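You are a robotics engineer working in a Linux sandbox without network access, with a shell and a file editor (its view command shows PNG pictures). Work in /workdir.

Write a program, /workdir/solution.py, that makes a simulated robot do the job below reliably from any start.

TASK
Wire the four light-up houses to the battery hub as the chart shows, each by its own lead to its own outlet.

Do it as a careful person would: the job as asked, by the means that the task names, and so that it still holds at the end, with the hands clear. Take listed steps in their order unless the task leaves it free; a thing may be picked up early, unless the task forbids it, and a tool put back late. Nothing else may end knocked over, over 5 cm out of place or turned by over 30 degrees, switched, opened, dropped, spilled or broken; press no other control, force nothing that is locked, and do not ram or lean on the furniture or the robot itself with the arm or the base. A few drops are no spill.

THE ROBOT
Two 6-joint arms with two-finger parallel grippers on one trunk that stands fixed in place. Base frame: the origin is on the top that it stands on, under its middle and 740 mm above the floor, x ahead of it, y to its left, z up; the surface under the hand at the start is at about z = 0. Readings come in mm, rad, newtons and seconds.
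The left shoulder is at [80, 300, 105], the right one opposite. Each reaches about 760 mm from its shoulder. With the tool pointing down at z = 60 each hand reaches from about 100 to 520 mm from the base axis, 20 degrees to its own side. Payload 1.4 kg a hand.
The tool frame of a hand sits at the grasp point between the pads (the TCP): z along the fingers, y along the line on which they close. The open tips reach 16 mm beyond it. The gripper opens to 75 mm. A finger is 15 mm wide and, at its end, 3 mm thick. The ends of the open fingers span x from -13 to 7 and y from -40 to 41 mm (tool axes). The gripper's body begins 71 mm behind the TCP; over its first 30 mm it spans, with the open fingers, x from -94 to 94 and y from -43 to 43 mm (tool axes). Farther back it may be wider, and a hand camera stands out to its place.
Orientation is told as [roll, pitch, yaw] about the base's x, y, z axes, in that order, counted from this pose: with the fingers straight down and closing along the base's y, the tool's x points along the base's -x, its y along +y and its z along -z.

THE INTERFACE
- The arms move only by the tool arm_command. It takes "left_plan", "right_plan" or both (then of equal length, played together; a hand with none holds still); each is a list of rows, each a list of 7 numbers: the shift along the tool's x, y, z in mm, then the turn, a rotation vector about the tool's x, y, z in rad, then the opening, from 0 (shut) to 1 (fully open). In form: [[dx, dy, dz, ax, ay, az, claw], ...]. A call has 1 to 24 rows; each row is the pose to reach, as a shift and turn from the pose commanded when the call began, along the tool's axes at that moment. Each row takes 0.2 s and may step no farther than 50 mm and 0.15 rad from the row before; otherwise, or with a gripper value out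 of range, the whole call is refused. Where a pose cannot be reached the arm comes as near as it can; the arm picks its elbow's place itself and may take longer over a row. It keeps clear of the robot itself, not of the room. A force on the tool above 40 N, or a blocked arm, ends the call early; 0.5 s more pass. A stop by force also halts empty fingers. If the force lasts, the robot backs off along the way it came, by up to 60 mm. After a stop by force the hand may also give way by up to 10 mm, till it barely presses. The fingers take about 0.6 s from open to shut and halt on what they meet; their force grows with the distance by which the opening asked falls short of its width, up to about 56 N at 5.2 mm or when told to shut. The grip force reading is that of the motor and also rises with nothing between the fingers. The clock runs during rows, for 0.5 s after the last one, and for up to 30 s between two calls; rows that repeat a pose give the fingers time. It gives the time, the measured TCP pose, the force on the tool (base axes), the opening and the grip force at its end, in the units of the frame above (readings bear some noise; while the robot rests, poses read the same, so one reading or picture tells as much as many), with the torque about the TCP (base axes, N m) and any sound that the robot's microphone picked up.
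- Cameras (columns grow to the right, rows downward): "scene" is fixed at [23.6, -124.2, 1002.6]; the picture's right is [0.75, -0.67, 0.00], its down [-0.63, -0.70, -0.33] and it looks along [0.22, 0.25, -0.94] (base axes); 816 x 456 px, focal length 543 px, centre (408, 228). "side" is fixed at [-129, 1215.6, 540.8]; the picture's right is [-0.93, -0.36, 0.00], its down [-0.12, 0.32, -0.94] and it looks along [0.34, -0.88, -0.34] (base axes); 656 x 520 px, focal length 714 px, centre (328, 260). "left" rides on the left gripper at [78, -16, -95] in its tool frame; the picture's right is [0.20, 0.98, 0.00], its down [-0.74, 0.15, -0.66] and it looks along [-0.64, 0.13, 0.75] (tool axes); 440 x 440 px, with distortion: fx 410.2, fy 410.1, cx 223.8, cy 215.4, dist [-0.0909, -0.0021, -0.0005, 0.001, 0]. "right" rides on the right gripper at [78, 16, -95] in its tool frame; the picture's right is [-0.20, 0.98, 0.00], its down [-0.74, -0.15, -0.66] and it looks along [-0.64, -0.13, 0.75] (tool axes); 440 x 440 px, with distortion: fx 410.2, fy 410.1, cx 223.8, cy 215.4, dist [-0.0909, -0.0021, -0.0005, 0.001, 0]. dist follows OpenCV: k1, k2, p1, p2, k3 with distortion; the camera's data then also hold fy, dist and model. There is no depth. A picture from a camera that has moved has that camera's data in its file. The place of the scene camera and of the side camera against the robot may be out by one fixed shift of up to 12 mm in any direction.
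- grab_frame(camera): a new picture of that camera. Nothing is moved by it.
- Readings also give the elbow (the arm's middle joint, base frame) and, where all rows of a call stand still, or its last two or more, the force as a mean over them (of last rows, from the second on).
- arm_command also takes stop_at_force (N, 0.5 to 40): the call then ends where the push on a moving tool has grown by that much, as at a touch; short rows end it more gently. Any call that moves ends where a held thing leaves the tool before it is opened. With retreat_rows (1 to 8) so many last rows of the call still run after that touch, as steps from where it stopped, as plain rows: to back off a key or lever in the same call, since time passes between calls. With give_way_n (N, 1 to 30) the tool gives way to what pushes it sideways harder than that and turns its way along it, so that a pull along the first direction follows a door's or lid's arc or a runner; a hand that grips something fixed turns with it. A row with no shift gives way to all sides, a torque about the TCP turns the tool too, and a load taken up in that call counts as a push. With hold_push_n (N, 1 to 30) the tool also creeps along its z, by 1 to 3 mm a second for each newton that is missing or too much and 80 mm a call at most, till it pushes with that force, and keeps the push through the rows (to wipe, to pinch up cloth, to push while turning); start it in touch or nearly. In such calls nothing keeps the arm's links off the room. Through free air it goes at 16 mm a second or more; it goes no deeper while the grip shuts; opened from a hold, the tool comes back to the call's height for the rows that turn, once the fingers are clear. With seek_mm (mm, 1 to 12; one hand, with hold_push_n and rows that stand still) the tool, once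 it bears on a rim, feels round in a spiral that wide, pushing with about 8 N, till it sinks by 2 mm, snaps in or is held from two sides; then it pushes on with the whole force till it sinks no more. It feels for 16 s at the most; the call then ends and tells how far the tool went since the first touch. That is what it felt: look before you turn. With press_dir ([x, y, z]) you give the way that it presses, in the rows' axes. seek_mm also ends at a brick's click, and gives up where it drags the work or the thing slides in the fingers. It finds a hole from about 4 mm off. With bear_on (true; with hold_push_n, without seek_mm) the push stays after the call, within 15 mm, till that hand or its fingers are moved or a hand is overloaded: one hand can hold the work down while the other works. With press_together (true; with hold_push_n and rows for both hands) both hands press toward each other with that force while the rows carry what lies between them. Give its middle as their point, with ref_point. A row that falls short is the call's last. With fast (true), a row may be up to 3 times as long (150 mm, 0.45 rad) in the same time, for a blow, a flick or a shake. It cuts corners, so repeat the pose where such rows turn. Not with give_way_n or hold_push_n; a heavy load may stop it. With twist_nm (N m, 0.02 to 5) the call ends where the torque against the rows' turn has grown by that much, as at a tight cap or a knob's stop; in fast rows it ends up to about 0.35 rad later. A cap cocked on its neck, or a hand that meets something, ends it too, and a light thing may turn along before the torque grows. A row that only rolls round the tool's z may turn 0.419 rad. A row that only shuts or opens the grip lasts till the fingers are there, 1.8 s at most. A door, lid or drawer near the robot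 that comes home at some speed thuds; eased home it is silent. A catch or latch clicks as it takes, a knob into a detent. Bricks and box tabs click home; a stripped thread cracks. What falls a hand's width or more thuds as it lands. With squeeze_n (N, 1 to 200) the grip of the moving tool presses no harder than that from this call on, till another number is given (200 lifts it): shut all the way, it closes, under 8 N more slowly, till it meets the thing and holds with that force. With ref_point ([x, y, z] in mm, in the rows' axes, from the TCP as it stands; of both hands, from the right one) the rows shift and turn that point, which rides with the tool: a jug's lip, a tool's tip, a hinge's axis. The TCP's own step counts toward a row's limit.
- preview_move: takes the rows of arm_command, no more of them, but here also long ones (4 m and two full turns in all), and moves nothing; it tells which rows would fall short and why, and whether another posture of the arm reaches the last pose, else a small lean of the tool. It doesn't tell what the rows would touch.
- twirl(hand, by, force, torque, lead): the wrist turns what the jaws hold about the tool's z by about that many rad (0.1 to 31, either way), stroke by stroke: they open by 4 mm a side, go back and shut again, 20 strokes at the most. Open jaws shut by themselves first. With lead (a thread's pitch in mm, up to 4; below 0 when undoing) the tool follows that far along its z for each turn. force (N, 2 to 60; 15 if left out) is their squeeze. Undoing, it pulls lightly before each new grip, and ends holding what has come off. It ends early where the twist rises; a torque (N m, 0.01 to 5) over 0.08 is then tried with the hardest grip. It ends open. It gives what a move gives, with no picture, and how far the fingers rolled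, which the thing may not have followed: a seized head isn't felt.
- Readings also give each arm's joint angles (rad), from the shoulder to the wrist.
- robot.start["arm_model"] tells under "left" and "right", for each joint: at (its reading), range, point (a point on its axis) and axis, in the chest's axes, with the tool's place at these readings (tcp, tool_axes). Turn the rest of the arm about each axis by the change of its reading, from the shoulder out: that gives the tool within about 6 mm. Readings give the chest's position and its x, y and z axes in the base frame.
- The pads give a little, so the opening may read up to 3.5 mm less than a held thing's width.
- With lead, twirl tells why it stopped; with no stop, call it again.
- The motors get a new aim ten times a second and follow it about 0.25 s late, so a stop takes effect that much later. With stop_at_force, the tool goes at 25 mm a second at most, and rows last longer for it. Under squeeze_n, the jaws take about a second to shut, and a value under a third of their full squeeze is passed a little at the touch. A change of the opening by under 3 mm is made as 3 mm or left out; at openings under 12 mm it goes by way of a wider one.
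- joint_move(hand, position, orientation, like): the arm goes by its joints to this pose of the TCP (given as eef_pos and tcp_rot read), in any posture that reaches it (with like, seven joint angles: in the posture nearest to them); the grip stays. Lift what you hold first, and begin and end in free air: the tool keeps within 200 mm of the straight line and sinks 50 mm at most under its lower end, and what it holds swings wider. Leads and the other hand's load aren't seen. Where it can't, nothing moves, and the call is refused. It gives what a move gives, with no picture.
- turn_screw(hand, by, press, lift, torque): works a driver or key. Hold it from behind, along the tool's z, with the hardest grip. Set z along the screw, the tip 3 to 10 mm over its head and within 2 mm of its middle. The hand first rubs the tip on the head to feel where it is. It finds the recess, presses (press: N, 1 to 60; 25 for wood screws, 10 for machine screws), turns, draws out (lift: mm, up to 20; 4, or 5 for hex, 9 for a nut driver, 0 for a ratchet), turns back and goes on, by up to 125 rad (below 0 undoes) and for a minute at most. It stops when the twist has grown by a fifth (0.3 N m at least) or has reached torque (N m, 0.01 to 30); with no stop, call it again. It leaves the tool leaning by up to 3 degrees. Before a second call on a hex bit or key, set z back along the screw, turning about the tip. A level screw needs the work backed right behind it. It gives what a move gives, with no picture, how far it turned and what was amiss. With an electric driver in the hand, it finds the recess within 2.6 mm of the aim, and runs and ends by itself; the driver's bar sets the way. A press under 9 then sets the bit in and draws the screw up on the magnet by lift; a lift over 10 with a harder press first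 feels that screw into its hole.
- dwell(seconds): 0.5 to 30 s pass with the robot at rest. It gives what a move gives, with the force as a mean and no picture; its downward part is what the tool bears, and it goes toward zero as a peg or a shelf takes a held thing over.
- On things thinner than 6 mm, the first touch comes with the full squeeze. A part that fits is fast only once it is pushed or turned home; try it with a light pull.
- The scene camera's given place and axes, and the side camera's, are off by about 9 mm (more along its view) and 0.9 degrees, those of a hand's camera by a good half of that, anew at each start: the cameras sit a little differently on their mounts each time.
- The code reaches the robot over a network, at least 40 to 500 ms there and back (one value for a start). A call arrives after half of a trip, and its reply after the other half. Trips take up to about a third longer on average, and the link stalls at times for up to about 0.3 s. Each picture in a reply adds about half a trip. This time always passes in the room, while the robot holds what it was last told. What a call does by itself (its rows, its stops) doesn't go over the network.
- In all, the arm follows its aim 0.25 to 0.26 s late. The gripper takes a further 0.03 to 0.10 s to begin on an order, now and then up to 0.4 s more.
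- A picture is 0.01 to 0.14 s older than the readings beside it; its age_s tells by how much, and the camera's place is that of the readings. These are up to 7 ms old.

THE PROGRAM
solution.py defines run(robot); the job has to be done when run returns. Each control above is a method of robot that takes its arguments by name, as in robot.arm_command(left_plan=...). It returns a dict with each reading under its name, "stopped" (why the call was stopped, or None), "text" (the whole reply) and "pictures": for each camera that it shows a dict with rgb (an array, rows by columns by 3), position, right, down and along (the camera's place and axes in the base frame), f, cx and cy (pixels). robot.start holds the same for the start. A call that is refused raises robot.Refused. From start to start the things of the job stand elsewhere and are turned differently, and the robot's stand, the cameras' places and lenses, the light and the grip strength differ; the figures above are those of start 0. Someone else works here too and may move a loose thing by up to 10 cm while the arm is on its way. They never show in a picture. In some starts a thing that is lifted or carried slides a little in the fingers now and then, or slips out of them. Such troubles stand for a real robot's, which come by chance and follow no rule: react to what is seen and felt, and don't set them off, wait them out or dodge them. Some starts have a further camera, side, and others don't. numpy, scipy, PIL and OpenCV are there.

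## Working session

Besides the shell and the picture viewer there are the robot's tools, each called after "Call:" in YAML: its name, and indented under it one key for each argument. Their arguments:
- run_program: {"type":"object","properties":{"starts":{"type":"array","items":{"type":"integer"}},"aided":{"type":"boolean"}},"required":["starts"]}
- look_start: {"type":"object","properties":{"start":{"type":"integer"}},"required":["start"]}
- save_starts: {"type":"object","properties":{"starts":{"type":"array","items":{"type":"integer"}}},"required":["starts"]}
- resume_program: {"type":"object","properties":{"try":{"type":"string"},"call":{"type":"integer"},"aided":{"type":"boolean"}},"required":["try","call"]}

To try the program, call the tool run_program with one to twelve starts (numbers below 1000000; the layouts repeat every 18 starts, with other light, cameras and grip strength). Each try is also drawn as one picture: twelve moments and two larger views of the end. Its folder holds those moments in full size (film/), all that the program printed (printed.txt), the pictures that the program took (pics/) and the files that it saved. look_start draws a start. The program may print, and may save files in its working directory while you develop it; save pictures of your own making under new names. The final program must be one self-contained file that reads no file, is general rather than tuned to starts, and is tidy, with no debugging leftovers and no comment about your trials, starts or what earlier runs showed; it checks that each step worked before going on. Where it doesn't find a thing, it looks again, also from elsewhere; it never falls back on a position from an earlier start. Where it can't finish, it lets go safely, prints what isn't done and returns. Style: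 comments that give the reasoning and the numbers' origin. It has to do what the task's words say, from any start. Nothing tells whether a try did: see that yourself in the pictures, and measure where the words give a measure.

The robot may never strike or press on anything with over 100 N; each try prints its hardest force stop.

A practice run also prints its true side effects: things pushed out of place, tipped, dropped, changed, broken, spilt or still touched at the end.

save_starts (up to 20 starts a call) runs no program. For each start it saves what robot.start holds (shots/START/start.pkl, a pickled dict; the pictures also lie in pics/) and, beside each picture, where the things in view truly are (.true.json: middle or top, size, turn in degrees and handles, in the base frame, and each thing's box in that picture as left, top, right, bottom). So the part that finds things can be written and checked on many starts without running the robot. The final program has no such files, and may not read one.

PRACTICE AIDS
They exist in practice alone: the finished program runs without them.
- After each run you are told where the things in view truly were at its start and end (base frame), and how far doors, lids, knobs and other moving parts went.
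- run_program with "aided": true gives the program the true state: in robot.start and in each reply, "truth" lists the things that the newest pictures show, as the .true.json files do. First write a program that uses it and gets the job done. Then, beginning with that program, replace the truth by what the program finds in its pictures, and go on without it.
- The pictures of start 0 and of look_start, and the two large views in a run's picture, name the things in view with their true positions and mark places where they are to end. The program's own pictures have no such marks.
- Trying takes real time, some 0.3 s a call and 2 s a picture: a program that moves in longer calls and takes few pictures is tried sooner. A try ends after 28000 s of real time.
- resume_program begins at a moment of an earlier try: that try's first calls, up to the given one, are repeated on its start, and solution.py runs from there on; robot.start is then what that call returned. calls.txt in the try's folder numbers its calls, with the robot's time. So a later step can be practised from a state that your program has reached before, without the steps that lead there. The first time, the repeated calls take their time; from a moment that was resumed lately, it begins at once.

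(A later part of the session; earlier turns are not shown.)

```bash
cd /workdir && cat parts/f_room* parts/g_survey*
```

```text
# ---------------------------------------------------------------- what is known of the table

class Fixture:
    """The hub or a house."""

    def __init__(self, shape):
        self.shape, self.pose, self.weight = shape, None, 0
        self.front = np.zeros((0, 3))       # colours seen on a house's front

    def blocks(self):
        if self.shape is hub_shape:
            return [(self.pose, (0, -HUB_HALF, 0), (HUB_DEPTH, HUB_HALF, FIXTURE_TOP))]
        return [(self.pose, (0, -PLINTH_HALF, 0), (PLINTH_DEPTH, PLINTH_HALF, FIXTURE_TOP)),
                (self.pose, (FRONT_X, -FRONT_HALF, 0), (PLINTH_DEPTH, FRONT_HALF, EAVES_Z)),
                (self.pose, (FRONT_X, -FRONT_HALF / 2, 0), (PLINTH_DEPTH, FRONT_HALF / 2, RIDGE_Z))]


class Socket:
    def __init__(self, name, fixture, place, colour):
        self.name, self.fixture, self.colour = name, fixture, colour
        self.home = Pose(place - X * PLUG_FRONT)        # a seated plug, in the fixture's frame
        self.filled = False     # a plug sticks in it
        self.depth = 0.0        # how far its pin is in
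        self.checked = False    # seen so since the hands last moved a lead
        self.pushes = 0

    @property
    def shallow(self):
        """The last look, from above, is good to 0.5 mm: what it finds drawn out a little is pushed once more."""
        return self.filled and self.depth < (PIN_LENGTH - 0.9 if self.checked and self.pushes < 2 else PIN_HOME)

    @property
    def seat(self):
        return self.fixture.pose @ self.home


class Plug:
    """A plug that lies loose; sureness tells how clearly its two ends were told apart."""

    def __init__(self, colour, pose, sureness=0.2):
        self.colour, self.pose, self.sureness = colour, pose, sureness

    def update(self, fit):
        if self.pose.R[:, 0] @ fit.pose.R[:, 0] > -0.5:
            self.pose, self.sureness = fit.pose, max(self.sureness, fit.sureness)
        elif fit.sureness >= self.sureness:
            self.pose, self.sureness = fit.pose, fit.sureness
        else:
            self.pose, self.sureness = fit.reverse, self.sureness - fit.sureness


class Room:
    # The arms' bases and the pole of the scene camera between them.
    STAND = [(Pose([60, y, 0]), (-60, -60, 0), (60, 60, 170)) for y in (-300, 300)] + [
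        (Pose(), (-60, -50, 0), (45, 50, 900))]

    def __init__(self):
        self.hub, self.houses, self.sockets, self.plugs = None, [], [], []
        self.span = (-np.inf, np.inf)       # the stretch of table, in y, that the job takes up
        self.cells = np.array(list(itertools.product(range(100, 481, 5), range(-800, 801, 5), [3])), float)
        self.cords = {colour: np.zeros(len(self.cells)) for colour in COLOURS}

    @property
    def fixtures(self):
        return self.houses + [self.hub] * (self.hub is not None)

    def open_sockets(self, colour):
        return [s for s in self.sockets if s.colour == colour and not s.filled]

    def anchored(self):
        return {s.colour for s in self.sockets if s.filled}

    def missing(self, colour):
        return len(self.loose(colour)) < len(self.open_sockets(colour))

    def loose(self, colour):
        return [p for p in self.plugs if p.colour == colour]

    def exposure(self, colours, points):
        """From 0 to 1: how surely one of these leads, once wired, covers these points.
        Its cord springs into a bow before its sockets: half an ellipse, give or take 45 mm."""
        inside = np.full(len(points), -np.inf)
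        for colour in colours:
            a, b = (s.seat.at(-X * PIN_TIP) for s in self.sockets if s.colour == colour)
            depth = np.sqrt(max(2 * (CORD_LENGTH / np.pi) ** 2 - norm(b - a) ** 2 / 4, 0))
            angle = np.linspace(0, np.pi, 20)
            bow = (a + b) / 2 + np.outer(np.cos(angle), b - a) / 2 - np.outer(np.sin(angle), X * depth)
            outline = np.float32(np.vstack([bow, a + 99 * X, b + 99 * X])[:, :2])
            inside = np.maximum(inside, [cv2.pointPolygonTest(outline, tuple(p[:2]), True) for p in np.array(points).tolist()])
        return ramp(inside, -65, -25)

    def open_spots(self):
        """A grid of places for a plug in the open, between the row and the robot."""
        spots = self.cells[(self.cells[:, :2] % 20 == 0).all(axis=1)] * [1, 1, 0] + Z * PLUG_HALF
        spots = spots[(abs(self.before_row(spots) - 165) < 90) & (spots[:, 1] > self.span[0] + 70) & (spots[:, 1] < self.span[1] - 70)]
        for pose, _, _ in self.STAND:
            spots = spots[np.linalg.norm(spots - pose.p, axis=1) > 170]
        return spots

    def crowding(self, colour, points):
        """How much of this lead's cord was last seen round each point: 1 for a cord through it."""
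        cord = self.cells[self.cords[colour] > 0.5]
        return np.exp(-(np.linalg.norm(points[:, None] - cord, axis=2) / 25) ** 2).sum(axis=1) / 12

    def parking(self, colour, start, earlier):
        """Free spots to which a plug may be moved from this pose, and what speaks against
        each: the bows of the leads that are wired earlier, the way there, and its cord
        being drawn over other plugs or shoved among the things beyond the row's ends."""
        middle, half, spots = np.mean(self.span), np.ptp(self.span) / 2, self.open_spots()
        for socket in self.sockets:
            if socket.filled and socket.colour == colour:
                spots = spots[np.linalg.norm(spots - socket.seat.p, axis=1) < 0.7 * CORD_LENGTH]
        fold = -start.R[:, 0] * CORD_LENGTH / 2
        cords = np.linspace(spots, start.p + fold, 12)
        costs = (8 * self.exposure(earlier, spots) + np.linalg.norm(spots - start.p, axis=1) / 100
                 + np.maximum(abs(spots[:, 1] + fold[1] - middle) - half, 0) / 50)
        for other in self.plugs:
            if norm(other.pose.p - start.p) > 10:
                apart = np.linalg.norm(cords - other.pose.p, axis=2)
                costs += 20 * (apart[0] < 45) + (0.4 if other.colour == colour else 1.2) * ramp(apart.min(axis=0), 50, 25)
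        return spots, costs

    def lead_order(self, colours):
        """Loose plugs have to make way for each lead's bow. Gives the order with the least of that."""
        wired = [c for c in COLOURS if c not in colours]

        @functools.cache
        def effort(colour, earlier):
            return sum(self.exposure(earlier, [p.pose.p])[0] * (1 + self.parking(colour, p.pose, [*wired, *earlier])[1].min(initial=9))
                       for p in self.loose(colour))

        costs = {order: sum(effort(c, frozenset(order[:k])) for k, c in enumerate(order)) for order in itertools.permutations(colours)}
        log("NOTE orders", [(''.join(c[0] for c in o), round(float(costs[o]), 1)) for o in sorted(costs, key=costs.get)[:4]])
        return list(min(costs, key=costs.get))

    def drop(self, plug):
        self.plugs = [p for p in self.plugs if p is not plug]

    def before_row(self, points):
        """How far these points lie before the faces with the sockets."""
        faces = np.array(sorted((f.pose.p for f in self.fixtures), key=lambda p: p[1]))
        return np.interp(points[..., 1], faces[:, 1], faces[:, 0]) - points[..., 0]

    def obstacles(self, but=None):
        """A function that gives points' distances from all that a hand must not meet."""
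        blocks = self.STAND + [b for f in self.fixtures for b in f.blocks()]
        plugs = [p.pose for p in self.plugs if p is not but] + [s.seat for s in self.sockets if s.filled and s is not but]
        blocks += [(pose, -half, half) for pose in plugs
                   for half in np.array([(PLUG_FRONT, PLUG_HALF, PLUG_HALF), (PIN_TIP, 3, 3)])]
        if np.isfinite(self.span).all():
            # Other things stand beyond the row's ends, none higher than a house's eaves.
            blocks += [(Pose(Y * self.span[0]), (120, -900, 0), (900, 0, EAVES_Z)),
                       (Pose(Y * self.span[1]), (120, 0, 0), (900, 900, EAVES_Z)),
                       (self.hub.pose, (110, -900, 0), (300, 900, 400))]       # the chart and the wall
        low, high = (np.array([b[k] for b in blocks], float) for k in (1, 2))
        axes = np.array([b[0].R for b in blocks])
        centres = np.array([b[0].at(c) for b, c in zip(blocks, (low + high) / 2)])

        def distances(points):
            out = abs((points - centres[:, None]) @ axes) - (high - low)[:, None] / 2
            return (np.linalg.norm(np.maximum(out, 0), axis=2) + np.minimum(out.max(axis=2), 0)).min(axis=0)
        return distances

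    @staticmethod
    def plain(view, points):
        """Would a plug that lay at these points show whole and large enough?"""
        points = np.atleast_2d(points)
        near = (points - view.pose.p) @ view.pose.R[:, 2] < view.f[0] / 1.1
        return near & view.sees(points[:, None] + box((-20, -20, 0), (20, 20, 0))[::2]).all(axis=1) & view.sees(points)

    def note(self, view):
        """Brings the loose plugs and the cords up to date from a picture, and
        gives the plugs that it shows."""
        shown = []
        depth = (self.cells - view.pose.p) @ view.pose.R[:, 2]
        seen = view.sees(self.cells) & (depth > 50) & (depth < 400) & (self.before_row(self.cells) > 15)
        uv = view.project(self.cells[seen])
        for colour in COLOURS:
            if seen.any():
                self.cords[colour][seen] = sample(cv2.dilate(view.strands(colour), np.ones((5, 5))), uv)
            wanted = len(self.open_sockets(colour)) if self.sockets else 2
            found = [f for f in find_plugs(view, colour) if self.may_be_loose(view, f, colour)] if wanted else []
            found = sorted(found, key=lambda fit: -fit.rating)[:wanted]
            old, new = self.loose(colour), []
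            for fit in found:
                plug = min(old, key=lambda p: norm(p.pose.p - fit.pose.p), default=None)
                if plug is not None and norm(plug.pose.p - fit.pose.p) < 20:
                    old.remove(plug)
                    plug.update(fit)
                else:
                    plug = Plug(colour, fit.pose, fit.sureness)
                new.append(plug)
            shown += new
            # If that makes too many, the one nearest to a newcomer is where that has come from.
            old.sort(key=lambda p: -min([norm(p.pose.p - f.pose.p) for f in found] or [0]))
            new += [p for p in old if not self.plain(view, p.pose.p)[0]]
            self.plugs = [p for p in self.plugs if p.colour != colour] + new[:wanted]
            log("   note", colour, [(f.pose.p.round(), round(np.degrees(f.pose.heading)), round(float(f.rating), 2), f.count) for f in found], when=found)
        return shown

    def may_be_loose(self, view, fit, colour):
        """Whole plugs rate over 0.8, bits of white things up to 0.7. Less will do
        where a plug is known to lie, as a cord may cover some of it."""
        place = fit.pose.p
        known = any(norm(p.pose.p - place) < 10 for p in self.loose(colour))
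        return (fit.rating > (0.72 if colour == "white" and not known else 0.6) and fit.count > 30 and self.before_row(place) > 0
                and self.span[0] - 60 < place[1] < self.span[1] + 60
                and not any(norm(view.project(s.seat.p) - view.project(place)) < 10 * view.scale(s.seat.p)
                            for s in self.sockets if s.filled and s.colour == colour))


# ---------------------------------------------------------------- getting about

class Hands:
    """Both arms; one works while the other waits out of its way."""
    TRAVEL_Z = 85       # a held plug clears the plinths, and has not far to fall

    def __init__(self, robot, room):
        self.room, self.arms = room, [Arm(robot, side) for side in ("left", "right")]
        self.calibration = Calibration(self.arms)
        self.busy = None

    def clearance(self, arm, opening, but=None):
        """A function that gives a pose's clearance; the hand may come to rest turned
        by two degrees about its fingertips."""
        points, distances = hand_points(arm.mount, opening), self.room.obstacles(but)
        doubt = 0.035 * np.linalg.norm(points - Z * 16, axis=1)
        return lambda pose: float((distances(pose.at(points)) - doubt).min())

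    def way(self, arm, goal, opening, but=None):
        """The stops on the shortest clear way to a pose, or None."""
        clearance = self.clearance(arm, max(opening, arm.width), but)
        needed = min(8, clearance(arm.pose), clearance(goal)) - 2
        lowest = self.TRAVEL_Z if norm((goal.p - arm.pose.p)[:2]) > 60 else 0

        def by_ways(pose):
            shifts = {(dx, 0, max(0, z - pose.p[2])) for dx in (0, -70, 70) for z in (lowest, 135, 185)}
            return [pose.moved(shift) for shift in sorted(shifts) if arm.kin.solve(pose.moved(shift))[1] > 0.02] or [pose]

        def clear(stops):
            q = arm.q
            for a, b in zip([arm.pose] + stops, stops):
                try:
                    route = arm.kin.route(a, q, b, 200)
                except Trouble:
                    return False
                q = route[-1]
                if any(clearance(arm.kin.forward(step)[0]) < needed for step in route):
                    return False
            return True

        middle = [[], [hand_pose(arm.kin.base + [270, 0, 150], 0, 0.3)]]
        ways = [[a] * (norm(a.p - arm.pose.p) > 5) + m + [b] * (norm(b.p - goal.p) > 5) + [goal]
                for a, m, b in itertools.product(by_ways(arm.pose), middle, by_ways(goal))]
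        ways.sort(key=lambda stops: sum(norm(a.p - b.p) + 10 for a, b in zip([arm.pose] + stops, stops)))
        return next((stops for stops in ways[:60] if clear(stops)), None)

    def travel(self, arm, goal, opening=None, but=None):
        """Takes a hand to a pose, first parking the other."""
        if self.busy not in (None, arm):
            self.park(self.busy)
        opening = arm.opening if opening is None else opening
        stops = self.way(arm, goal, opening, but)
        if stops is None:
            raise Trouble(f"no clear way for the {arm.side} hand")
        self.busy = arm
        for stop in stops:
            if opening == 0 and arm.width > 5:
                arm.carry(stop)
            else:
                arm.move(stop, opening=opening)
        log("  travel", arm.side, len(stops), "legs to", goal.p.round(), "miss", (arm.pose.p - goal.p).round(1))

    def park(self, arm):
        """High over its own side of the table."""
        out = np.sign(arm.kin.base[1])
        self.travel(arm, hand_pose(arm.kin.base + [190, 170 * out, 200], 0.7 * out, 0.35))
        self.busy = None

    def look_at(self, point, distance=250, tilts=(0.15, 0.3, 0.0, 0.45), heading=None, turn=0.0, above=0.33, opening=75,
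                arms=None):
        """A view with this point above the picture's middle (by that tangent), where
        the fingers don't hide it; along the heading if there is one, else along the arm."""
        options = []
        for arm, (rank, tilt), aside, farther in itertools.product(arms or self.arms, enumerate(tilts), np.arange(-6, 7) / 4, (0, 80)):
            if heading is None or abs(aside) < 0.8:
                axes = hand_pose(point, turn + aside + (arm.kin.bearing(point) if heading is None else heading), tilt).R
                ray = arm.eye.R @ [0, -above, 1] / np.hypot(above, 1)
                pose = Pose(point - axes @ (arm.eye.p + (distance + farther) * ray), axes)
                cost = 0.4 * rank + abs(aside) * (1 if heading is None else 3) + 1.2 * (arm is not self.busy) + farther / 10
                options.append((cost, arm, pose))
        clearances, vain = {arm: self.clearance(arm, opening) for arm in self.arms}, 0
        for _, arm, pose in sorted(options, key=lambda option: option[0]):
            if vain < 3 and clearances[arm](pose) > 10 and arm.kin.solve(pose)[1] > 0.05 and self.way(arm, pose, opening):
                try:
                    self.travel(arm, pose, opening)
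                    return arm.look()
                except Trouble as trouble:
                    log("SETBACK in look", trouble)
                    vain += 1
        return None

# ---------------------------------------------------------------- the survey

def tones(view, points):
    """The colours at those of the points that are seen, as logs against the table."""
    uv = view.project(points[view.sees(points)])
    return np.stack([sample(m, uv) for m in (view.red, view.blue, view.light)], -1) if len(uv) else np.zeros((0, 3))


def note_fixtures(hands, room, view, place):
    """Looks for the hub and the houses round a place; true fits have a support
    over 0.8, false ones under 0.5."""
    guesses = [Pose(place * [1, 1, 0] + Y * y) for y in (-80, -40, 0, 40, 80)]
    fits = [(fit, shape) for shape in (hub_shape, house_shape) for fit in search(view, shape, guesses, (-0.14, 0, 0.14))
            if fit.support > 0.7 and fit.count > 70 and fit.shares.get(0, 0) > 0.5]
    log(" row", place, [(s.__name__[:3], f.pose.p.round(), round(f.support, 2), f.count) for f, s in fits])
    for fit, shape in fits:
        if shape is hub_shape:
            fixture = room.hub = room.hub or Fixture(shape)
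        else:
            known = [h for h in room.houses if norm((h.pose.p - fit.pose.p) * [0.6, 1, 0]) < 45]
            fixture = known[0] if known else Fixture(shape)
            room.houses += [] if known else [fixture]
            fixture.front = np.vstack([fixture.front, tones(view, fit.pose.at(patch(X * FRONT_X, 0, 84, 30, 28, 15)))])
        fixture.weight = max(fixture.weight, fit.count * fit.support)
        hands.calibration.learn(view, fixture, fit)


def find_fixtures(hands, room):
    """Sweeps the far side of the table, first to the left, then to the right,
    and again along other lines until the hub and four houses are seen."""
    def complete():
        return room.hub is not None and len(room.houses) == 4

    def look(place, heading=0.0, arms=None):
        view = hands.look_at(place, 245, (0.15, 0.3, 0.45), heading, above=0.12, arms=arms)
        if view:
            note_fixtures(hands, room, view, place)
            views.append(view)

    views = []
    # The hands can plug in up to x = 480 or so; a look takes in 100 mm to either side.
    for x, first in ((430, 300), (400, 250), (460, 250), (430, 275)):
        for ys in (range(first, 801, 100), range(first - 100, -701, -100)):
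            for y in ys:
                if not complete() and min([abs(f.pose.p[1] - y) for f in room.fixtures] or [0]) < 260:
                    look(np.array([x, y, SOCKET_Z]))
    if not complete():
        raise Trouble("the hub and four houses were not all found")
    for fixture in room.fixtures:
        if fixture.weight < 130 or (fixture is not room.hub and len(fixture.front) < 120):
            look(fixture.pose.at(Z * SOCKET_Z))
    places = [f.pose.p[1] for f in room.fixtures]
    room.span = (min(places) - 115, max(places) + 115)
    # Each hand looks at the hub from two sides, which sets the joints' errors apart.
    for arm in sorted(hands.arms, key=lambda a: a is not hands.busy):
        for heading in (0, 0.8 * np.sign(arm.kin.bearing(room.hub.pose.p))):
            look(room.hub.pose.at(Z * SOCKET_Z), heading, [arm])
    for view in views:
        view.arm.place(view)
        room.note(view)
    log("fixtures", [(f.pose.p.round(), round(np.degrees(f.pose.heading), 1), round(f.weight), len(f.front)) for f in room.fixtures])
    log("errors", hands.calibration.state[:18].reshape(2, 9) * ([57.3] * 6 + [1] * 3))


def best_match(scores):
    """The column for each row, each used once, and its lead over the next best match."""
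    totals = sorted((sum(scores[k, c] for k, c in enumerate(order)), order)
                    for order in itertools.permutations(range(4)))
    return totals[-1][1], totals[-1][0] - totals[-2][0]


def read_row(view, row, houses):
    """How well a row of the chart fits each house, each colour and each number;
    all zero where its field is hidden."""
    icon, name, bar, square = (row.at(patch(0, *field, 9)) for field in (CHART_ICON, CHART_NAME, CHART_BAR, CHART_SQUARE))
    scores = np.zeros((3, 4))
    if view.sees(icon).mean() > 0.6 and view.sees(name).mean() > 0.3:
        # Against the table, the paper round the name is a little redder and lighter.
        tone = tones(view, icon).mean(axis=0) - np.median(tones(view, name), axis=0) + [0.15, -0.05, 0.5]
        scores[0] = [-np.sum(((tone - house.front.mean(axis=0)) * [2, 2, 1]) ** 2) for house in houses]
    if view.sees(bar).mean() > 0.3:
        scores[1] = [sample(view.likeness(c), view.project(bar[view.sees(bar)])).mean() for c in COLOURS]
    if view.sees(square).all():
        scores[2] = [fit_shape(view, lambda v, p, lines=lines: [lines(v, p)], row, spread_of([0.7] * 3 + [0.01] * 3),
                               (2, 2)).support for lines in CHART_DIGITS.values()]
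    return scores


def read_chart(hands, room):
    """Reads which house takes which lead and which outlet, looking from more
    places until each of the three columns is beyond doubt."""
    chart = room.hub.pose @ Pose([210, -170, 90], rot(Y * 0.5))
    scores = np.zeros((4, 3, 4))
    for along, turn in ((180, 0), (180, 0), (60, 0), (220, -0.3), (150, 0.3), (300, 0), (-50, 0), (220, 0.3)):
        view = hands.look_at(chart.at([0, along, 75]), 500, (0.7, 0.8, 0.6), room.hub.pose.heading, turn, 0.22, 0)
        fits = view and search(view, chart_shape, [chart.moved(Y * y) for y in range(-160, 161, 80)])
        log(" chart", fits and (fits[0].pose.p.round(), round(fits[0].support, 2), fits[0].count))
        # Shifted by one row, the fit's support is 0.8 at the most.
        if not fits or fits[0].support < 0.87 or fits[0].count < 150:
            continue
        chart = fits[0].pose
        view = view.hiding([pose.at(box(low, high)) for house in room.houses for pose, low, high in house.blocks()], 3)
        scores += [read_row(view, chart @ Pose(row), room.houses) for row in CHART_ROWS]
        (houses, colours, numbers), leads = zip(*(best_match(scores[:, k]) for k in range(3)))
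        log("  ", houses, colours, numbers, np.round(leads, 2))
        if min(leads) > 0.3:
            for house, colour, number in zip(houses, colours, numbers):
                house, colour = room.houses[house], COLOURS[colour]
                room.sockets += [Socket(f"outlet {number + 1}", room.hub, outlet(number + 1), colour),
                                 Socket("its house", house, Z * SOCKET_Z, colour)]
                print(f"{colour} lead: outlet {number + 1} to the house at y = {house.pose.p[1]:.0f}")
            return
    raise Trouble("the chart could not be read")


def hunt(hands, room, colour, looks, near=None, turn=0.0):
    """Looks over the table, first where this lead was last seen, until all its
    loose plugs are known or so many looks are used up."""
    spots = room.cells[(room.cells[:, :2] % 20 == 0).all(axis=1)] + Z * 4.5
    spots = spots[(room.before_row(spots) > 8) & (spots[:, 1] > room.span[0] - 40) & (spots[:, 1] < room.span[1] + 40)]
    middle = room.hub.pose.at([-150, 50, 0])
    while room.missing(colour) and len(spots) and looks:
        hints = [p.pose.p for p in room.loose(colour)] or [middle]
        cord = room.cells[room.cords[colour] > 0.6]
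        apart = np.linalg.norm(spots[:, None] - spots, axis=2)
        worth = np.exp(-np.linalg.norm(spots - (hints[0] if near is None else near), axis=1) / 120)
        if len(cord) and near is None:
            worth += 0.5 * np.exp(-np.linalg.norm(spots[:, None] - cord, axis=2).min(axis=1) / 60)
        best = ((apart < 70) @ worth).argmax() if near is None else worth.argmax()
        view = hands.look_at(spots[best], turn=turn)
        done, near = apart[best] < 30, None
        log(" hunt", colour, spots[best], view is not None)
        if view:
            room.note(view)
            done |= room.plain(view, spots)
            looks -= 1
        spots = spots[~done]


def follow_cord(hands, room, colour, start, length, swing=0.6):
    """Poses along a cord from this one on, look by look, up to its end or this length."""
    path, goes_on = [start], True
    for look in range(8):
        view = goes_on and hands.look_at(path[-1].at(X * 30) * [1, 1, 0], 290, turn=0.4 * np.sin(2 * look))
        if not view:
            break
        room.note(view)
        more, goes_on = trace_cord(view, colour, path[-1], swing)
        onward = list(itertools.takewhile(lambda pose: room.before_row(pose.p) > 5, more))
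        if onward:
            path, swing = path[:-1] + onward, 0.6
        goes_on = goes_on and len(onward) == len(more) and len(path) * CORD_STEP < length
        log(" follow", colour, len(onward), path[-1].p.round(), goes_on)
    return path
```

```bash
cd /workdir && sed -n 1,300p parts/h_job*
```

```text
# ---------------------------------------------------------------- the wiring

class Grip:
    """A way to take a plug by its flanks, or a cord. The fingers tilt toward the pin
    (or, turned, toward the cord) and may lean aside to keep off a plinth."""
    PLUG_IN_TILT = 0.5      # less, and the fingers' beaks meet the house; more, and the camera nears the table

    def __init__(self, tilt, turned=False, lean=0.0, opening=34):
        # The fingertips end by the body's middle, their lowest corner 3.6 mm over the table: above the cords.
        hand = hand_pose([2 * np.cos(tilt) - 16 * np.sin(tilt) - 1.6, 0,
                          16 * np.cos(tilt) + 7 * np.sin(tilt) - 3.9 + 8 * abs(lean)], 0, tilt)
        self.facing = Pose(R=rot(Z * np.pi * turned))
        self.tool = self.facing @ Pose(R=rot(X * lean)) @ hand
        self.held = (self.facing @ hand).inv()      # the pads roll the plug square to them
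        self.opening = opening
        self.plugs_in = tilt == self.PLUG_IN_TILT and not turned
        self.cost = 3 * abs(lean) + (34 - opening) / 16 + (self.PLUG_IN_TILT - tilt) + 0.3 * turned
        self.name = f"tilt {tilt} turned {turned} lean {lean} open {opening}"  # DEBUG

    def on(self, plug, up=0, along=0):
        return (plug @ Pose(X * along) @ self.tool).moved(Z * up)

    def over(self, plug):
        """From here the camera has the plug just above the fingertips."""
        return self.on(plug, 42).moved(-15 * (plug @ self.facing).R[:, 0])


GRIPS = [Grip(tilt, turned, lean, opening) for tilt in (0.5, 0.3, 0.1) for turned in (False, True)
         for lean, opening in ((0, 34), (0, 26), (-0.15, 26), (0.15, 26), (-0.3, 26), (0.3, 26))]
PLAIN_GRIP = GRIPS[0]
# A cord lies lower than a plug's middle, so that these bring the fingertips down to the table.
CORD_GRIPS = [Grip(tilt, turned, 0, 17) for tilt in (0.3, 0.1, 0.5) for turned in (False, True)]


class Job:
    def __init__(self, robot):
        self.room = Room()
        self.hands = Hands(robot, self.room)
        self.held = None            # a held plug's pose in the tool's frame
        self.order = []             # the leads in the order of wiring
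        self.lead = None            # the one whose turn it is
        self.colour = None          # the one in hand, or about to be
        self.last_seen = None       # its plug's pose when it last lay on the table
        self.tries = 0              # since a plug went in
        self.clearings = {}         # by colour: moves to make way for this lead
        self.chance = np.random.default_rng(0)

    # ---- looking

    def survey(self):
        for arm in self.hands.arms:
            with contextlib.suppress(Trouble):      # clear of the table, and bent enough to go anywhere
                arm.move(Pose(arm.pose.p + [-30, 0, 35], rot(-Y * 0.25) @ arm.pose.R))
            for retry in range(4):
                if arm.eye is None:
                    arm.move(hand_pose(arm.kin.base + [250, -60 * retry * np.sign(arm.kin.base[1]), 140], 0, 0.15))
                    arm.find_camera()
            if arm.eye is None:
                raise Trouble(f"the {arm.side} camera does not show the fingers")
        self.hands.park(self.hands.arms[1])
        self.hands.busy = self.hands.arms[0]
        find_fixtures(self.hands, self.room)
        read_chart(self.hands, self.room)

    def sight(self, view, fixture, guess):
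        """The fit of a fixture in this view."""
        fit = fit_shape(view, fixture.shape, guess, spread_of([3, 3, 3, 0.02, 0.02, 0.02]), (8, 6, 4, 3, 2, 2))
        if fit.support < 0.8:
            fits = search(view, fixture.shape, [guess.moved(Y * y) for y in (-10, 10)])
            fit = max([fit] + [f for f in fits if norm(f.pose.p - guess.p) < 35], key=lambda f: f.support * min(f.count, 60))
        taken = [(fit.pose @ s.home).at(part) for s in self.room.sockets if s.fixture is fixture and s.filled
                 for part in (PLUG_BODY, PLUG_BOOT)]
        fit = fit_shape(view.hiding(taken, 3), fixture.shape, fit.pose, spread_of([3, 3, 3, 0.03, 0.03, 0.03]), (3, 2, 2))
        log("    sight", show(fit.pose), round(fit.support, 2), fit.count)
        if fit.support < 0.62 or fit.count < 30:
            raise Trouble("a socket could not be made out")
        return fit

    def check_hold(self, arm, view, fresh=False):
        """Is the plug still held, and how? The pads fix its y, its roll and its yaw."""
        if not 11.5 < arm.width < 15.5:
            raise Trouble(f"the {self.colour} plug is not held well: the fingers are {arm.width:.1f} mm apart")
        shape, guess = held_shape(self.colour, view.tool), view.tool @ self.held
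        known = fit_shape(view.whole, shape, guess, spread_of([0.1] * 3 + [0.002] * 3), (2,))
        best = known
        if fresh or known.support < 0.75:
            free = spread_of([3, 0.15, 3, 0.03, 0.08, 0.015], guess.R)
            best = fit_shape(view.whole, shape, guess, free, (6, 4, 3, 2, 2))
            if best.support < 0.7:
                begins = [guess @ Pose([x, 0, z], rot(Y * pitch))
                          for x, z, pitch in itertools.product((-5, 0, 5), (-3, 0, 3), (-0.25, 0, 0.25))]
                best = max([best] + [fit_shape(view.whole, shape, b, free, (6, 4, 3, 2, 2)) for b in begins],
                           key=lambda fit: fit.support)
        # A white plug before a white plinth shows few edges: only a clearly better fit means that it slid.
        if fresh or best.support > known.support + 0.15:
            self.held = view.tool.inv() @ best.pose
        log("    hold", show(PLAIN_GRIP.tool @ self.held), "w", arm.width, "known", round(known.support, 2), "best", round(best.support, 2), best.count, when=best is not known)

    def inspect(self, view, socket, guess):
        """Sees from the free hand whether a plug is in the socket and how deep;
        gives its pose and the fixture's fit."""
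        fixture = self.sight(view, socket.fixture, guess)
        seat = fixture.pose @ socket.home
        along = spread_of([2, 0.5, 0.5, 0.05, 0.02, 0.02], seat.R)
        fit = max((fit_shape(view, seated_shape(socket.colour), seat @ Pose(-X * out), along, (4, 3, 2, 2))
                   for out in (0, 3.5, 7)), key=lambda f: f.support)
        inside = sample(view.likeness(socket.colour), view.project(fit.pose.at(box((-12, -4, 3), (8, 4, 7))))).mean()
        socket.filled = fit.support > 0.45 and inside > 0.4
        socket.depth = PIN_LENGTH + (seat.inv() @ fit.pose).p[0] if socket.filled else 0.0
        socket.checked = True
        log("  inspect", socket.colour, socket.name, show(seat.inv() @ fit.pose), "support", round(fit.support, 2), fit.count, "inside", round(float(inside), 2))
        return fit.pose, fixture

    # ---- choosing

    def room_for(self, arm, grip, plug, but=None):
        """The clearance of this grip on a plug at this pose; very low if the arm
        cannot reach it, and 15 mm farther."""
        poses = [grip.on(plug), grip.over(plug)]
        outward = level(arm.kin.base, arm.kin.bearing(plug.p)).R[:, 0]
        if any(arm.kin.solve(pose.moved(15 * outward))[1] < 0.12 for pose in poses):
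            return -99
        clearance = self.hands.clearance(arm, grip.opening, but)
        return min(clearance(pose) for pose in poses)

    def sockets_for(self, arm, colour):
        return [s for s in self.room.open_sockets(colour) if arm.kin.solve(PLAIN_GRIP.on(s.seat))[1] > 0.15]

    def resting_place(self, arm, held, start, but=None, taken=()):
        """A spot and a heading at which this hand can lay a plug down, and a hand that
        reaches its socket can take it up with the plain grip. A plug that only makes
        way for another lead may do without the latter, but has to get clear."""
        room, colour = self.room, self.colour
        spots, costs = room.parking(colour, start, self.order[:self.order.index(colour)])
        costs += sum(room.crowding(c, spots) * (0.4 if c == colour else 1.4) for c in COLOURS)
        costs += sum(20 * (np.linalg.norm(spots - place.p, axis=1) < 45) for place in taken)
        if colour != self.lead:
            costs += 20 * (room.exposure([self.lead], spots) > 0.35)
        seats = np.array([s.seat.p for s in room.open_sockets(colour)])
        options = [(cost + np.linalg.norm(seats - spot, axis=1).min() / 300 + 0.4 * abs(wrap(heading - start.heading))
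                    + 0.5 * self.whim(), level(spot, heading))
                   for spot, cost in zip(spots, costs) if cost < 20 for heading in np.arange(-6, 7) * 0.3]
        takers = [a for a in self.hands.arms if self.sockets_for(a, colour)]
        clearance = self.hands.clearance(arm, 34, but)
        makeshift, limit = None, np.inf if colour == self.lead or taken else 6
        for cost, place in sorted(options, key=lambda option: option[0]):
            if cost > limit:
                break
            hand = place @ held.inv()
            if clearance(hand) > 10 and arm.kin.solve(hand)[1] > 0.15 and arm.kin.solve(hand.moved(Z * 60))[1] > 0.05:
                # The cord may turn the plug a little once it is let go.
                if any(norm(place.p - a.kin.base) < 460 and all(
                        self.room_for(a, PLAIN_GRIP, place @ Pose(R=rot(Z * turn)), but) > 8 for turn in (-0.35, 0.35))
                        for a in takers):
                    return place
                if makeshift is None and colour != self.lead and self.room_for(arm, PLAIN_GRIP, place, but) > 15:
                    makeshift, limit = place, cost + 0.7
        return makeshift

    def choose(self, plugs):
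        """Of one lead's plugs the one to take next, the hand, the grip and the socket;
        no socket if the plug is to be laid down again."""
        options, room = [], self.room
        for plug, arm, grip in itertools.product(plugs, self.hands.arms, GRIPS):
            clearance = self.room_for(arm, grip, plug.pose, plug)
            if clearance < -1:
                continue
            # A stretched arm is the less exact.
            cost = (grip.cost + 0.5 * max(0, 5 - clearance) + max(0, norm(plug.pose.p - arm.kin.base) - 460) / 40
                    + room.before_row(plug.pose.p) / 150 + 0.2 * (arm is not self.hands.busy) + 2 * self.whim())
            options.append((cost + 3, plug, arm, grip, None))
            for socket in self.sockets_for(arm, plug.colour) if grip.plugs_in and plug.colour == self.lead else []:
                # The lead's other plug should neither end up under this one nor be dragged along.
                apart = np.array([norm((socket.seat.at(-X * 15) - p.pose.p)[:2]) for p in plugs if p is not plug])
                options.append((cost + norm(socket.seat.p - plug.pose.p) / 400 + norm(socket.seat.p - arm.kin.base) / 200 - 2
                                + sum(4 * ramp(apart, 55, 25) + 2 * ramp(apart, 280, 440)), plug, arm, grip, socket))
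        for cost, plug, arm, grip, socket in sorted(options, key=lambda option: option[0])[:25 if self.colour == self.lead else 8]:
            if socket or self.resting_place(arm, grip.held, plug.pose, plug):
                log("CHOOSE", plug.colour, plug.pose.p.round(), round(np.degrees(plug.pose.heading)), arm.side, grip.name, socket and socket.name, round(cost, 1))
                return plug, arm, grip, socket
        log("NOTE no grip", [(p.pose.p.round(), round(np.degrees(p.pose.heading))) for p in plugs])
        return None

    def whim(self):
        """A chance cost that grows with the vain tries, so that they are not just repeated."""
        return max(0, self.tries - 2) * self.chance.random()

    # ---- handling

    def close_on(self, arm, grip, pose, locate, but, landing=0, **options):
        """From over a plug, goes down round it by sight and shuts the fingers. If they
        land off its middle, they comb along it from there. Gives the plug's pose."""
        def go(up, along, opening, enough):
            nonlocal pose
            for _ in range(4):
                if self.hands.clearance(arm, opening, but)(grip.on(pose, up, along)) < -4:
                    raise Trouble(f"there is no room for the fingers by the {self.colour} plug")
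                arm.move(grip.on(pose, up, along), 60, opening)
                seen = locate(arm.look(), pose)
                pose = pose.toward(seen, 0.6 if norm(seen.p - pose.p) < 6 else 1)       # one fit is 2 mm off along the view
                miss = pose.R.T @ (grip.on(pose, up, along).p - arm.pose.p)
                log("   down", up, along, "miss", miss.round(1), np.degrees(rotvec(pose.R.T @ grip.on(pose).R @ arm.pose.R.T @ pose.R)).round(1))
                if (abs(miss) < enough).all():
                    return
            if miss[2] < -5:
                raise Trouble(f"the fingers do not get down by the {self.colour} plug")

        # Still above the plug, the fingers are centred, lest one come down on it.
        go(19, landing, max(grip.opening, 26), [4, max(1.5, (grip.opening - 22) / 4), 4])
        if landing:
            go(0, landing, grip.opening, [4, 3, 1.5])
        go(0, 0, grip.opening, [2, 3.5, 1.4])
        arm.fingers(0, **options)
        return pose

    def take_hold(self, arm, grip, pose):
        self.held = Pose((arm.pose.inv() @ pose).p * [1, 0, 1], grip.held.R)
        self.check_hold(arm, arm.look(), True)

    def pick(self, arm, plug, grip):
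        def locate(view, pose):
            fit = fit_plug(view, plug.colour, pose)
            if fit.rating < 0.7:
                fit = max([fit] + [f for f in find_plugs(view, plug.colour) if norm(f.pose.p - pose.p) < 15
                                   and abs(wrap(f.pose.heading - pose.heading)) < 1], key=lambda f: f.rating)
            log("     fit", fit.pose.p.round(1), round(np.degrees(fit.pose.heading)), round(float(fit.rating), 2), fit.count)
            if fit.count < 25:      # the fingers hide it
                return pose
            if fit.rating < 0.4:
                raise Trouble(f"the {plug.colour} plug is no longer where it was")
            # It lies level, unless one end rests on a cord.
            pitch = -np.arcsin(fit.pose.R[2, 0])
            return level(fit.pose.p, fit.pose.heading) @ Pose(R=rot(Y * pitch * ramp(abs(pitch), 0.04, 0.1)))

        over = grip.over(plug.pose)
        self.hands.travel(arm, over, 75 if self.hands.clearance(arm, 75, plug)(over) > 5 else max(grip.opening, 26), plug)
        view = arm.look()
        self.last_seen = plug.pose
        if plug not in self.room.note(view):
            self.room.drop(plug)
            raise Trouble(f"the {plug.colour} plug is no longer where it was")
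        if self.room_for(arm, grip, plug.pose, plug) < -3:
            raise Trouble(f"the {plug.colour} plug needs another grip")
        self.room.drop(plug)
        clearance = self.hands.clearance(arm, grip.opening)

        def within_reach(pose):
            return clearance(pose) > -1 and arm.kin.solve(pose, arm.q)[1] > 0.1

        # The fingertips cover 20 mm of the plug's length; they land where no cord crosses.
        cords = crossings(view, plug.colour, plug.pose)
        landing = min((at for at in (0, -5, 5, -10, 10, -15, 15, -20)
                       if at == 0 or within_reach(grip.on(plug.pose, 0, at))),
                      key=lambda at: ramp(abs(cords - at), 12, 6).sum() + abs(at) / 15 + self.whim())
        log("NOTE cords", cords, "landing", landing, when=len(cords))
        pose = self.close_on(arm, grip, plug.pose, locate, None, landing)
        for socket in self.room.sockets:
            socket.checked = False
        self.take_hold(arm, grip, pose)
        # Drawn back first, it comes out from under a cord or a seated plug.
        low, ahead = arm.pose.moved(Z * 3), pose.R[:, 0] * [1, 1, 0]
        covered = any(s.filled and norm((s.seat.p - pose.p)[:2]) < 55 for s in self.room.sockets)
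        if ((cords > landing).any() or covered) and within_reach(low.moved(-35 * ahead)):
            low = low.moved(-35 * ahead)
            arm.move(low, 80)
        arm.shift(Z * 50, 120)
        hanging = self.check_carried(arm)
        if hanging & (set(COLOURS) if self.colour == self.lead else self.room.anchored()):
            # Carried along, that cord would be drawn taut round the fingers. It hangs
            # behind them, so the plug is slid on over the table to leave it there.
            ahead *= grip.facing.R[0, 0]
            onward = list(itertools.takewhile(within_reach, (low.moved(far * ahead) for far in range(30, 81, 10))))
            log("NOTE hanging", hanging, len(onward))
            if onward:
                arm.move(low, 80, learn=False)
                arm.move(onward[-1], 60, learn=False)
                arm.shift(Z * 50, 120)
                hanging = self.check_carried(arm)
        # When all else has failed, it may yet slide off on the way.
        if hanging & self.room.anchored() and self.tries < 7:
            raise Trouble(f"another cord hangs on the {self.colour} plug")

    def check_carried(self, arm):
        """Makes sure of the hold, and gives the leads that hang on the plug."""
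        view = arm.look()
        self.check_hold(arm, view, True)
        return hanging_cords(view, self.colour, view.tool @ self.held)

    def let_go(self, arm, opening=31):
        """Takes the strain off, opens just wide enough to clear a neighbour, and rises."""
        with contextlib.suppress(Trouble):
            arm.move(arm.pose, learn=False)
        self.held = None
        arm.fingers(opening, squeeze_n=200)
        ahead = arm.pose.R[:, 2] * [1, 1, 0]
        arm.shift(Z * 48 - 35 * ahead, 100)

    def lay_down(self, arm):
        """The cord may drag the lead's other plug to the chosen spot, so the hand looks
```

```bash
cd /workdir && sed -n 300,600p parts/h_job*
```

```text
        """The cord may drag the lead's other plug to the chosen spot, so the hand looks
        first, and feels whether the plug gets down to the table."""
        taken = []
        for _ in range(3):
            place = self.resting_place(arm, self.held, self.last_seen, None, taken)
            if place is None:
                break
            log("  lay at", place.p, round(np.degrees(place.heading)))
            goal = place @ self.held.inv()
            # Coming in pin first leaves the cord trailing straight behind.
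            above = goal.moved(Z * 40 - 25 * place.R[:, 0])
            self.hands.travel(arm, above)
            view = arm.look()
            self.room.note(view.hiding([(view.tool @ self.held).at(part) for part in (PLUG_BODY, PLUG_BOOT)], 8))
            taken.append(place)
            if all(norm(p.pose.p - place.p) > 32 for p in self.room.plugs):
                arm.move(goal.moved(Z * 0.5), 70, learn=False)
                log("  laid high by", (arm.pose.p - goal.p).round(1))
                # A cord under it keeps it 4 mm up, a plug 15.
                if arm.pose.p[2] < goal.p[2] + 7 and norm(arm.pose.p - goal.p) < arm.give:
                    self.let_go(arm)
                    self.room.plugs.append(Plug(self.colour, place))
                    self.room.note(arm.look())
                    return
                arm.move(above, 100)
            log("NOTE spot taken")
        raise Trouble(f"there is no place to lay the {self.colour} plug")

    def cord_to_plug(self):
        """Poses along the lead's cord, up to a plug that cannot be made out or taken."""
        room, colour = self.room, self.lead
        boot = level(-X * (PIN_TIP + 8), np.pi)
        known = [s.seat for s in room.sockets if s.colour == colour and s.filled] + [p.pose for p in room.loose(colour)]
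        if not room.missing(colour):
            plugs = room.loose(colour)
            return follow_cord(self.hands, room, colour, plugs[self.tries % len(plugs)].pose @ boot, 170)[::-1]
        if known:
            return follow_cord(self.hands, room, colour, known[0] @ boot, CORD_LENGTH)
        cord = room.cells[(room.cords[colour] > 0.8) & (room.before_row(room.cells) > 60)]
        return follow_cord(self.hands, room, colour, Pose(self.chance.choice(cord)), CORD_LENGTH, np.pi) if len(cord) else []

    def draw_out(self):
        """Pinches the lead's cord near such a plug and drags that into the open."""
        def locate(view, pose):
            found, score = on_cord(view, colour, pose, 9.6, 0.4)
            log("     cord", found.p.round(1), round(np.degrees(found.heading)), round(score, 2))
            return found if score > 0.3 else pose

        room, colour, missing = self.room, self.lead, self.room.missing(self.lead)
        path = self.cord_to_plug()
        if missing and not room.missing(colour):
            return      # it has turned up on the way
        spots, options = room.open_spots(), []
        for back, pose in list(enumerate(path[::-1]))[4:30:2]:
            costs = (abs(np.linalg.norm(spots - pose.p, axis=1) - 110) / 20 + 2 * room.exposure(self.order[:self.order.index(colour)], spots)
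                     - (np.linalg.norm(spots - path[-1].p, axis=1) - norm(pose.p - path[-1].p)) / 30)
            for socket in room.sockets:
                if socket.colour == colour and socket.filled:       # the rest of the cord has to stay slack
                    costs += 99 * (np.linalg.norm(spots - socket.seat.p, axis=1) > CORD_LENGTH - 100 - back * CORD_STEP)
            cost = back / 10 + sum(room.crowding(c, pose.p[None])[0] * (1 if c == colour else 3) for c in COLOURS)
            options += [(cost + costs[k] + self.whim(), pose, spots[k]) for k in costs.argsort()[:6] if costs[k] < 50]
        for (_, pose, spot), grip, arm in itertools.product(sorted(options, key=lambda option: option[0]), CORD_GRIPS, self.hands.arms):
            if self.room_for(arm, grip, pose) > 4 and self.room_for(arm, grip, Pose(spot + Z * 15, pose.R)) > 4:
                break
        else:
            hunt(self.hands, room, colour, 99, None, 0.7 * np.sin(2 * self.tries))
            raise Trouble(f"no hand can get at the {colour} cord")
        log("CHOOSE cord", colour, "end", path[-1].p.round(), "at", pose.p.round(), "to", spot, arm.side, grip.name)
        self.hands.travel(arm, grip.over(pose), 26)
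        pose, score = on_cord(arm.look(), colour, pose, 16, 0.5)
        if score < 0.3:
            raise Trouble(f"the {colour} cord is not where it seemed to be")
        for socket in room.sockets:
            socket.checked = False
        # Held this lightly, the cord slips before it tears or draws its other plug.
        pose = self.close_on(arm, grip, pose, locate, None, squeeze_n=8)
        log("NOTE pinched", arm.width)
        if arm.width < 0.3:     # on a cord the pads read 1 mm apart
            raise Trouble(f"the fingers missed the {colour} cord")
        arm.shift(Z * 20, 60)
        arm.move(grip.on(Pose(spot + Z * 10, pose.R)), 60)
        self.let_go(arm, 17)
        room.plugs = [p for p in room.plugs if p.colour != colour]
        self.last_seen = Pose((path[-1].p + pose.p) / 2)

    def plug_in(self, arm, socket):
        """Lines the pin up by sight, feels it in lightly and pushes it home."""
        def goal(gap, offset=0):
            return fixture @ socket.home @ Pose(-X * (gap + PIN_LENGTH) + offset) @ self.held.inv()

        fixture, aside = socket.fixture.pose, np.zeros(3)
        self.hands.travel(arm, goal(90, Z * 25))
        self.check_carried(arm)
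        for attempt in range(6):
            if self.hands.clearance(arm, 14, socket)(socket.seat @ self.held.inv()) < -3:
                raise Trouble(f"the {socket.colour} plug sits askew in the fingers")
            for step, (gap, up) in enumerate([(40, 12)] * (attempt == 0) + [(18, 0)] + [(5, 0)] * 6):
                arm.move(goal(gap, Z * up + aside), 150 if gap > 20 else 50)
                fixture, tip = self.pin_tip(arm, socket, fixture)
                astray = norm((tip - aside)[1:])
                if gap == 5 and (astray < 0.5 + 0.1 * step or astray > 15):
                    break
            if astray > 5:
                break
            since, seat = arm.q, fixture @ socket.home @ Pose(aside)
            self.press(arm, seat, since, [(-3, 0), (-2, 0), (-1, 0), (-1, 0), (0, 0), (1, 1), (2, 1.5), (3, 2), (3, 2),
                                          (3, 2), (4, 3), (5, 4), (6.5, 5.5), (8, 7), (8, 7), (8, 7)])
            tip = self.pin_tip(arm, socket, fixture)[1]
            if tip[0] > PIN_ENTERED and norm(tip[1:]) < 4.5:
                return self.push_home(arm, socket, fixture, since)
            log("NOTE missed", tip.round(1))
            # The socket takes the pin from 2.4 mm off. Aim against the miss; where none shows, try round about.
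            miss = tip[1:] if norm(tip[1:]) > 1.5 else 4 * np.array([np.sin(2.4 * attempt), np.cos(2.4 * attempt)])
            aside = np.r_[0, np.clip(0.5 * aside[1:] - 0.45 * miss, -2.5, 2.5)]
        arm.move(goal(40), 80)
        raise Trouble(f"the {socket.colour} plug did not find {socket.name}")

    def pin_tip(self, arm, socket, fixture):
        """The fixture's pose, and the place of the held plug's tip from the socket's mouth."""
        view = arm.look()
        self.check_hold(arm, view)
        plug = view.tool @ self.held
        fixture = self.sight(view.hiding([plug.at(part) for part in (PLUG_BODY, PLUG_PIN, PLUG_BOOT)], 3),
                             socket.fixture, fixture).pose
        tip = ((fixture @ socket.home).inv() @ plug).at(X * PIN_TIP) - X * PLUG_FRONT
        log("   tip", tip.round(1), np.degrees(rotvec(((fixture @ socket.home).inv() @ plug).R)).round(1))
        return fixture, tip

    def press(self, arm, seat, since, rows):
        """Each row: how deep to aim the pin, and with what force along it."""
        aims = [arm.bent(seat @ Pose(X * (depth - PIN_LENGTH)) @ self.held.inv(), seat.R[:, 0] * force,
                         seat.at(X * PLUG_FRONT), since) for depth, force in rows]
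        try:
            arm.play(aims)
        except Trouble:
            pass        # the arm takes a hard push for a block and eases off; the picture tells how far it got

    def push_home(self, arm, socket, fixture, since):
        """With the pin in the socket's mouth: short pushes, each harder, until it is home."""
        socket.filled, socket.pushes = True, socket.pushes + 1
        try:
            for peak in (30, 36, 42):
                self.press(arm, fixture @ socket.home, since,
                           [(PIN_LENGTH, share * peak) for share in (0.3, 0.5, 0.75, 0.95, 1, 0.8, 0.5, 0.25, 0.1, 0.1)])
                log("   pushed", peak)
                if self.pin_tip(arm, socket, fixture)[1][0] > PIN_HOME:
                    break
        finally:
            self.let_go(arm)
        view = arm.look()
        self.hands.calibration.learn(view, socket.fixture, self.inspect(view, socket, fixture)[1])
        socket.checked = False
        if socket.depth < PIN_HOME:
            raise Trouble(f"the {socket.colour} plug is not home in {socket.name}")
        self.tries = 0

    def push_again(self, socket):
        """Takes hold of a plug that sticks in its socket but is not home."""
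        def locate(view, pose):
            return self.inspect(view, socket, pose @ socket.home.inv())[0]

        self.colour = socket.colour
        arm = min(self.hands.arms, key=lambda a: norm(socket.seat.p - a.kin.base))
        self.hands.travel(arm, PLAIN_GRIP.over(socket.seat), PLAIN_GRIP.opening, socket)
        pose = locate(arm.look(), socket.seat)
        if socket.shallow:
            pose = self.close_on(arm, PLAIN_GRIP, pose, locate, socket)
            self.last_seen = pose
            self.take_hold(arm, PLAIN_GRIP, pose)
            fixture = self.pin_tip(arm, socket, pose @ socket.home.inv())[0]
            self.push_home(arm, socket, fixture, arm.kin.solve(arm.pose.moved(-X * 5), arm.q)[0])

    # ---- the whole job

    def free_hand(self):
        """After a setback: lays down what is still held, and gets the fingers off the table."""
        arm = self.hands.busy
        if self.held is not None and 11.5 < arm.width < 15.5 and arm.pose.p[2] > 35:
            if self.room.before_row(arm.pose.p) < 60:       # the pin may stick in a socket
                arm.shift(-X * (70 - self.room.before_row(arm.pose.p)), 80)
            with contextlib.suppress(Trouble):
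                if not self.check_carried(arm) & self.room.anchored():
                    return self.lay_down(arm)
            if self.held is not None and arm.width > 11.5:      # then it goes down where it is
                arm.shift(Z * (PLUG_HALF + 3 - (arm.pose @ self.held).p[2]), 60, False)
        if self.held is not None:
            self.last_seen = arm.pose @ self.held
        if self.held is not None or (arm and arm.pose.p[2] < 50):
            self.let_go(arm)

    def move_one_plug(self):
        """One lead is finished before the next is begun, and the others' plugs are
        first moved from where its cord will lie: so the leads don't tangle."""
        room = self.room
        colours = [c for c in COLOURS if room.open_sockets(c)]
        if self.lead not in colours or self.tries > 8:
            for colour in colours:
                hunt(self.hands, room, colour, 4)
            order = sorted(room.lead_order(colours), key=lambda c: c == self.lead)
            self.order = [c for c in COLOURS if c not in colours] + order
            self.lead, self.last_seen, self.tries, self.clearings = order[0], None, 0, dict.fromkeys(COLOURS, 0)
        if self.last_seen:
            hunt(self.hands, room, self.colour, 3, self.last_seen.p * [1, 1, 0], 0.7 * np.sin(2 * self.tries))
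        self.last_seen = choice = None
        # The last lead to be wired is moved first, so that it lies lowest.
        for self.colour in self.order[:self.order.index(self.lead):-1]:
            in_way = [p for p in room.loose(self.colour) if room.exposure([self.lead], [p.pose.p])[0] > 0.5]
            if in_way and self.clearings[self.colour] < 4:
                choice = self.choose(in_way)
                self.clearings[self.colour] += 1 if choice else 2
                if choice:
                    break
        else:
            self.colour = self.lead
            hunt(self.hands, room, self.lead, 3, None, 0.7 * np.sin(2 * self.tries))
            self.tries += 1
            choice = self.choose(room.loose(self.lead)) if self.tries % 5 else None
        if choice is None:
            return self.draw_out()
        plug, arm, grip, socket = choice
        arm.give = 14 + 4 * max(0, self.tries - 1)      # a cord that winds round others may need a few newtons
        self.pick(arm, plug, grip)
        if socket:
            self.plug_in(arm, socket)
        elif self.held is not None:
            self.lay_down(arm)

    def check_fixture(self, fixture, turn):
        sockets = [s for s in self.room.sockets if s.fixture is fixture]
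        view = self.hands.look_at(np.mean([s.seat.p for s in sockets], axis=0), 220, (0.15, 0.3, 0.45),
                                  fixture.pose.heading, turn, 0.3)
        if view is None:
            raise Trouble("there is no place to look at a socket from")
        for socket in sockets:
            self.inspect(view, socket, fixture.pose)
            socket.pushes *= socket.filled

    def wire(self):
        sockets, setbacks, most = self.room.sockets, 0, 0
        for _ in range(100):
            try:
                self.free_hand()
                shallow = [s for s in sockets if s.shallow]
                emptied = [s for s in sockets if s.pushes and not s.filled]
                if shallow and setbacks % 4 < 3:
                    self.push_again(shallow[0])
                elif emptied:       # a plug that droops in the socket is hard to see from the side
                    self.check_fixture(emptied[0].fixture, 0.3 * np.sin(2 * setbacks))
                elif not all(s.filled for s in sockets):
                    self.move_one_plug()
                elif not all(s.checked for s in sockets):
                    self.check_fixture(min((s.fixture for s in sockets if not s.checked), key=lambda f: f.pose.p[1]),
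                                       0.3 * np.sin(2 * setbacks))
                elif shallow:
                    self.push_again(shallow[0])
                else:
                    return
            except Trouble as trouble:
                print("setback:", trouble)
                log("SETBACK", trouble)
                setbacks += 1
            home = sum(s.depth >= PIN_HOME for s in sockets)
            if home > most:
                setbacks, most = 0, home
            if setbacks > 16:
                return

    def finish(self):
        for _ in range(3):
            try:
                self.free_hand()
                if self.hands.busy:
                    self.hands.park(self.hands.busy)
            except Trouble as trouble:
                print("setback:", trouble)
        undone = [f"{s.colour} lead to {s.name}" for s in self.room.sockets if s.depth < PIN_HOME]
        if undone or not self.room.sockets:
            print("not done:", ", ".join(undone) or "no lead is wired")
        else:
            print("all eight plugs are home")


def run(robot):
    job = Job(robot)
    try:
        job.survey()
        job.wire()
    except Trouble as trouble:
        print("gave up:", trouble)
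    job.finish()
```

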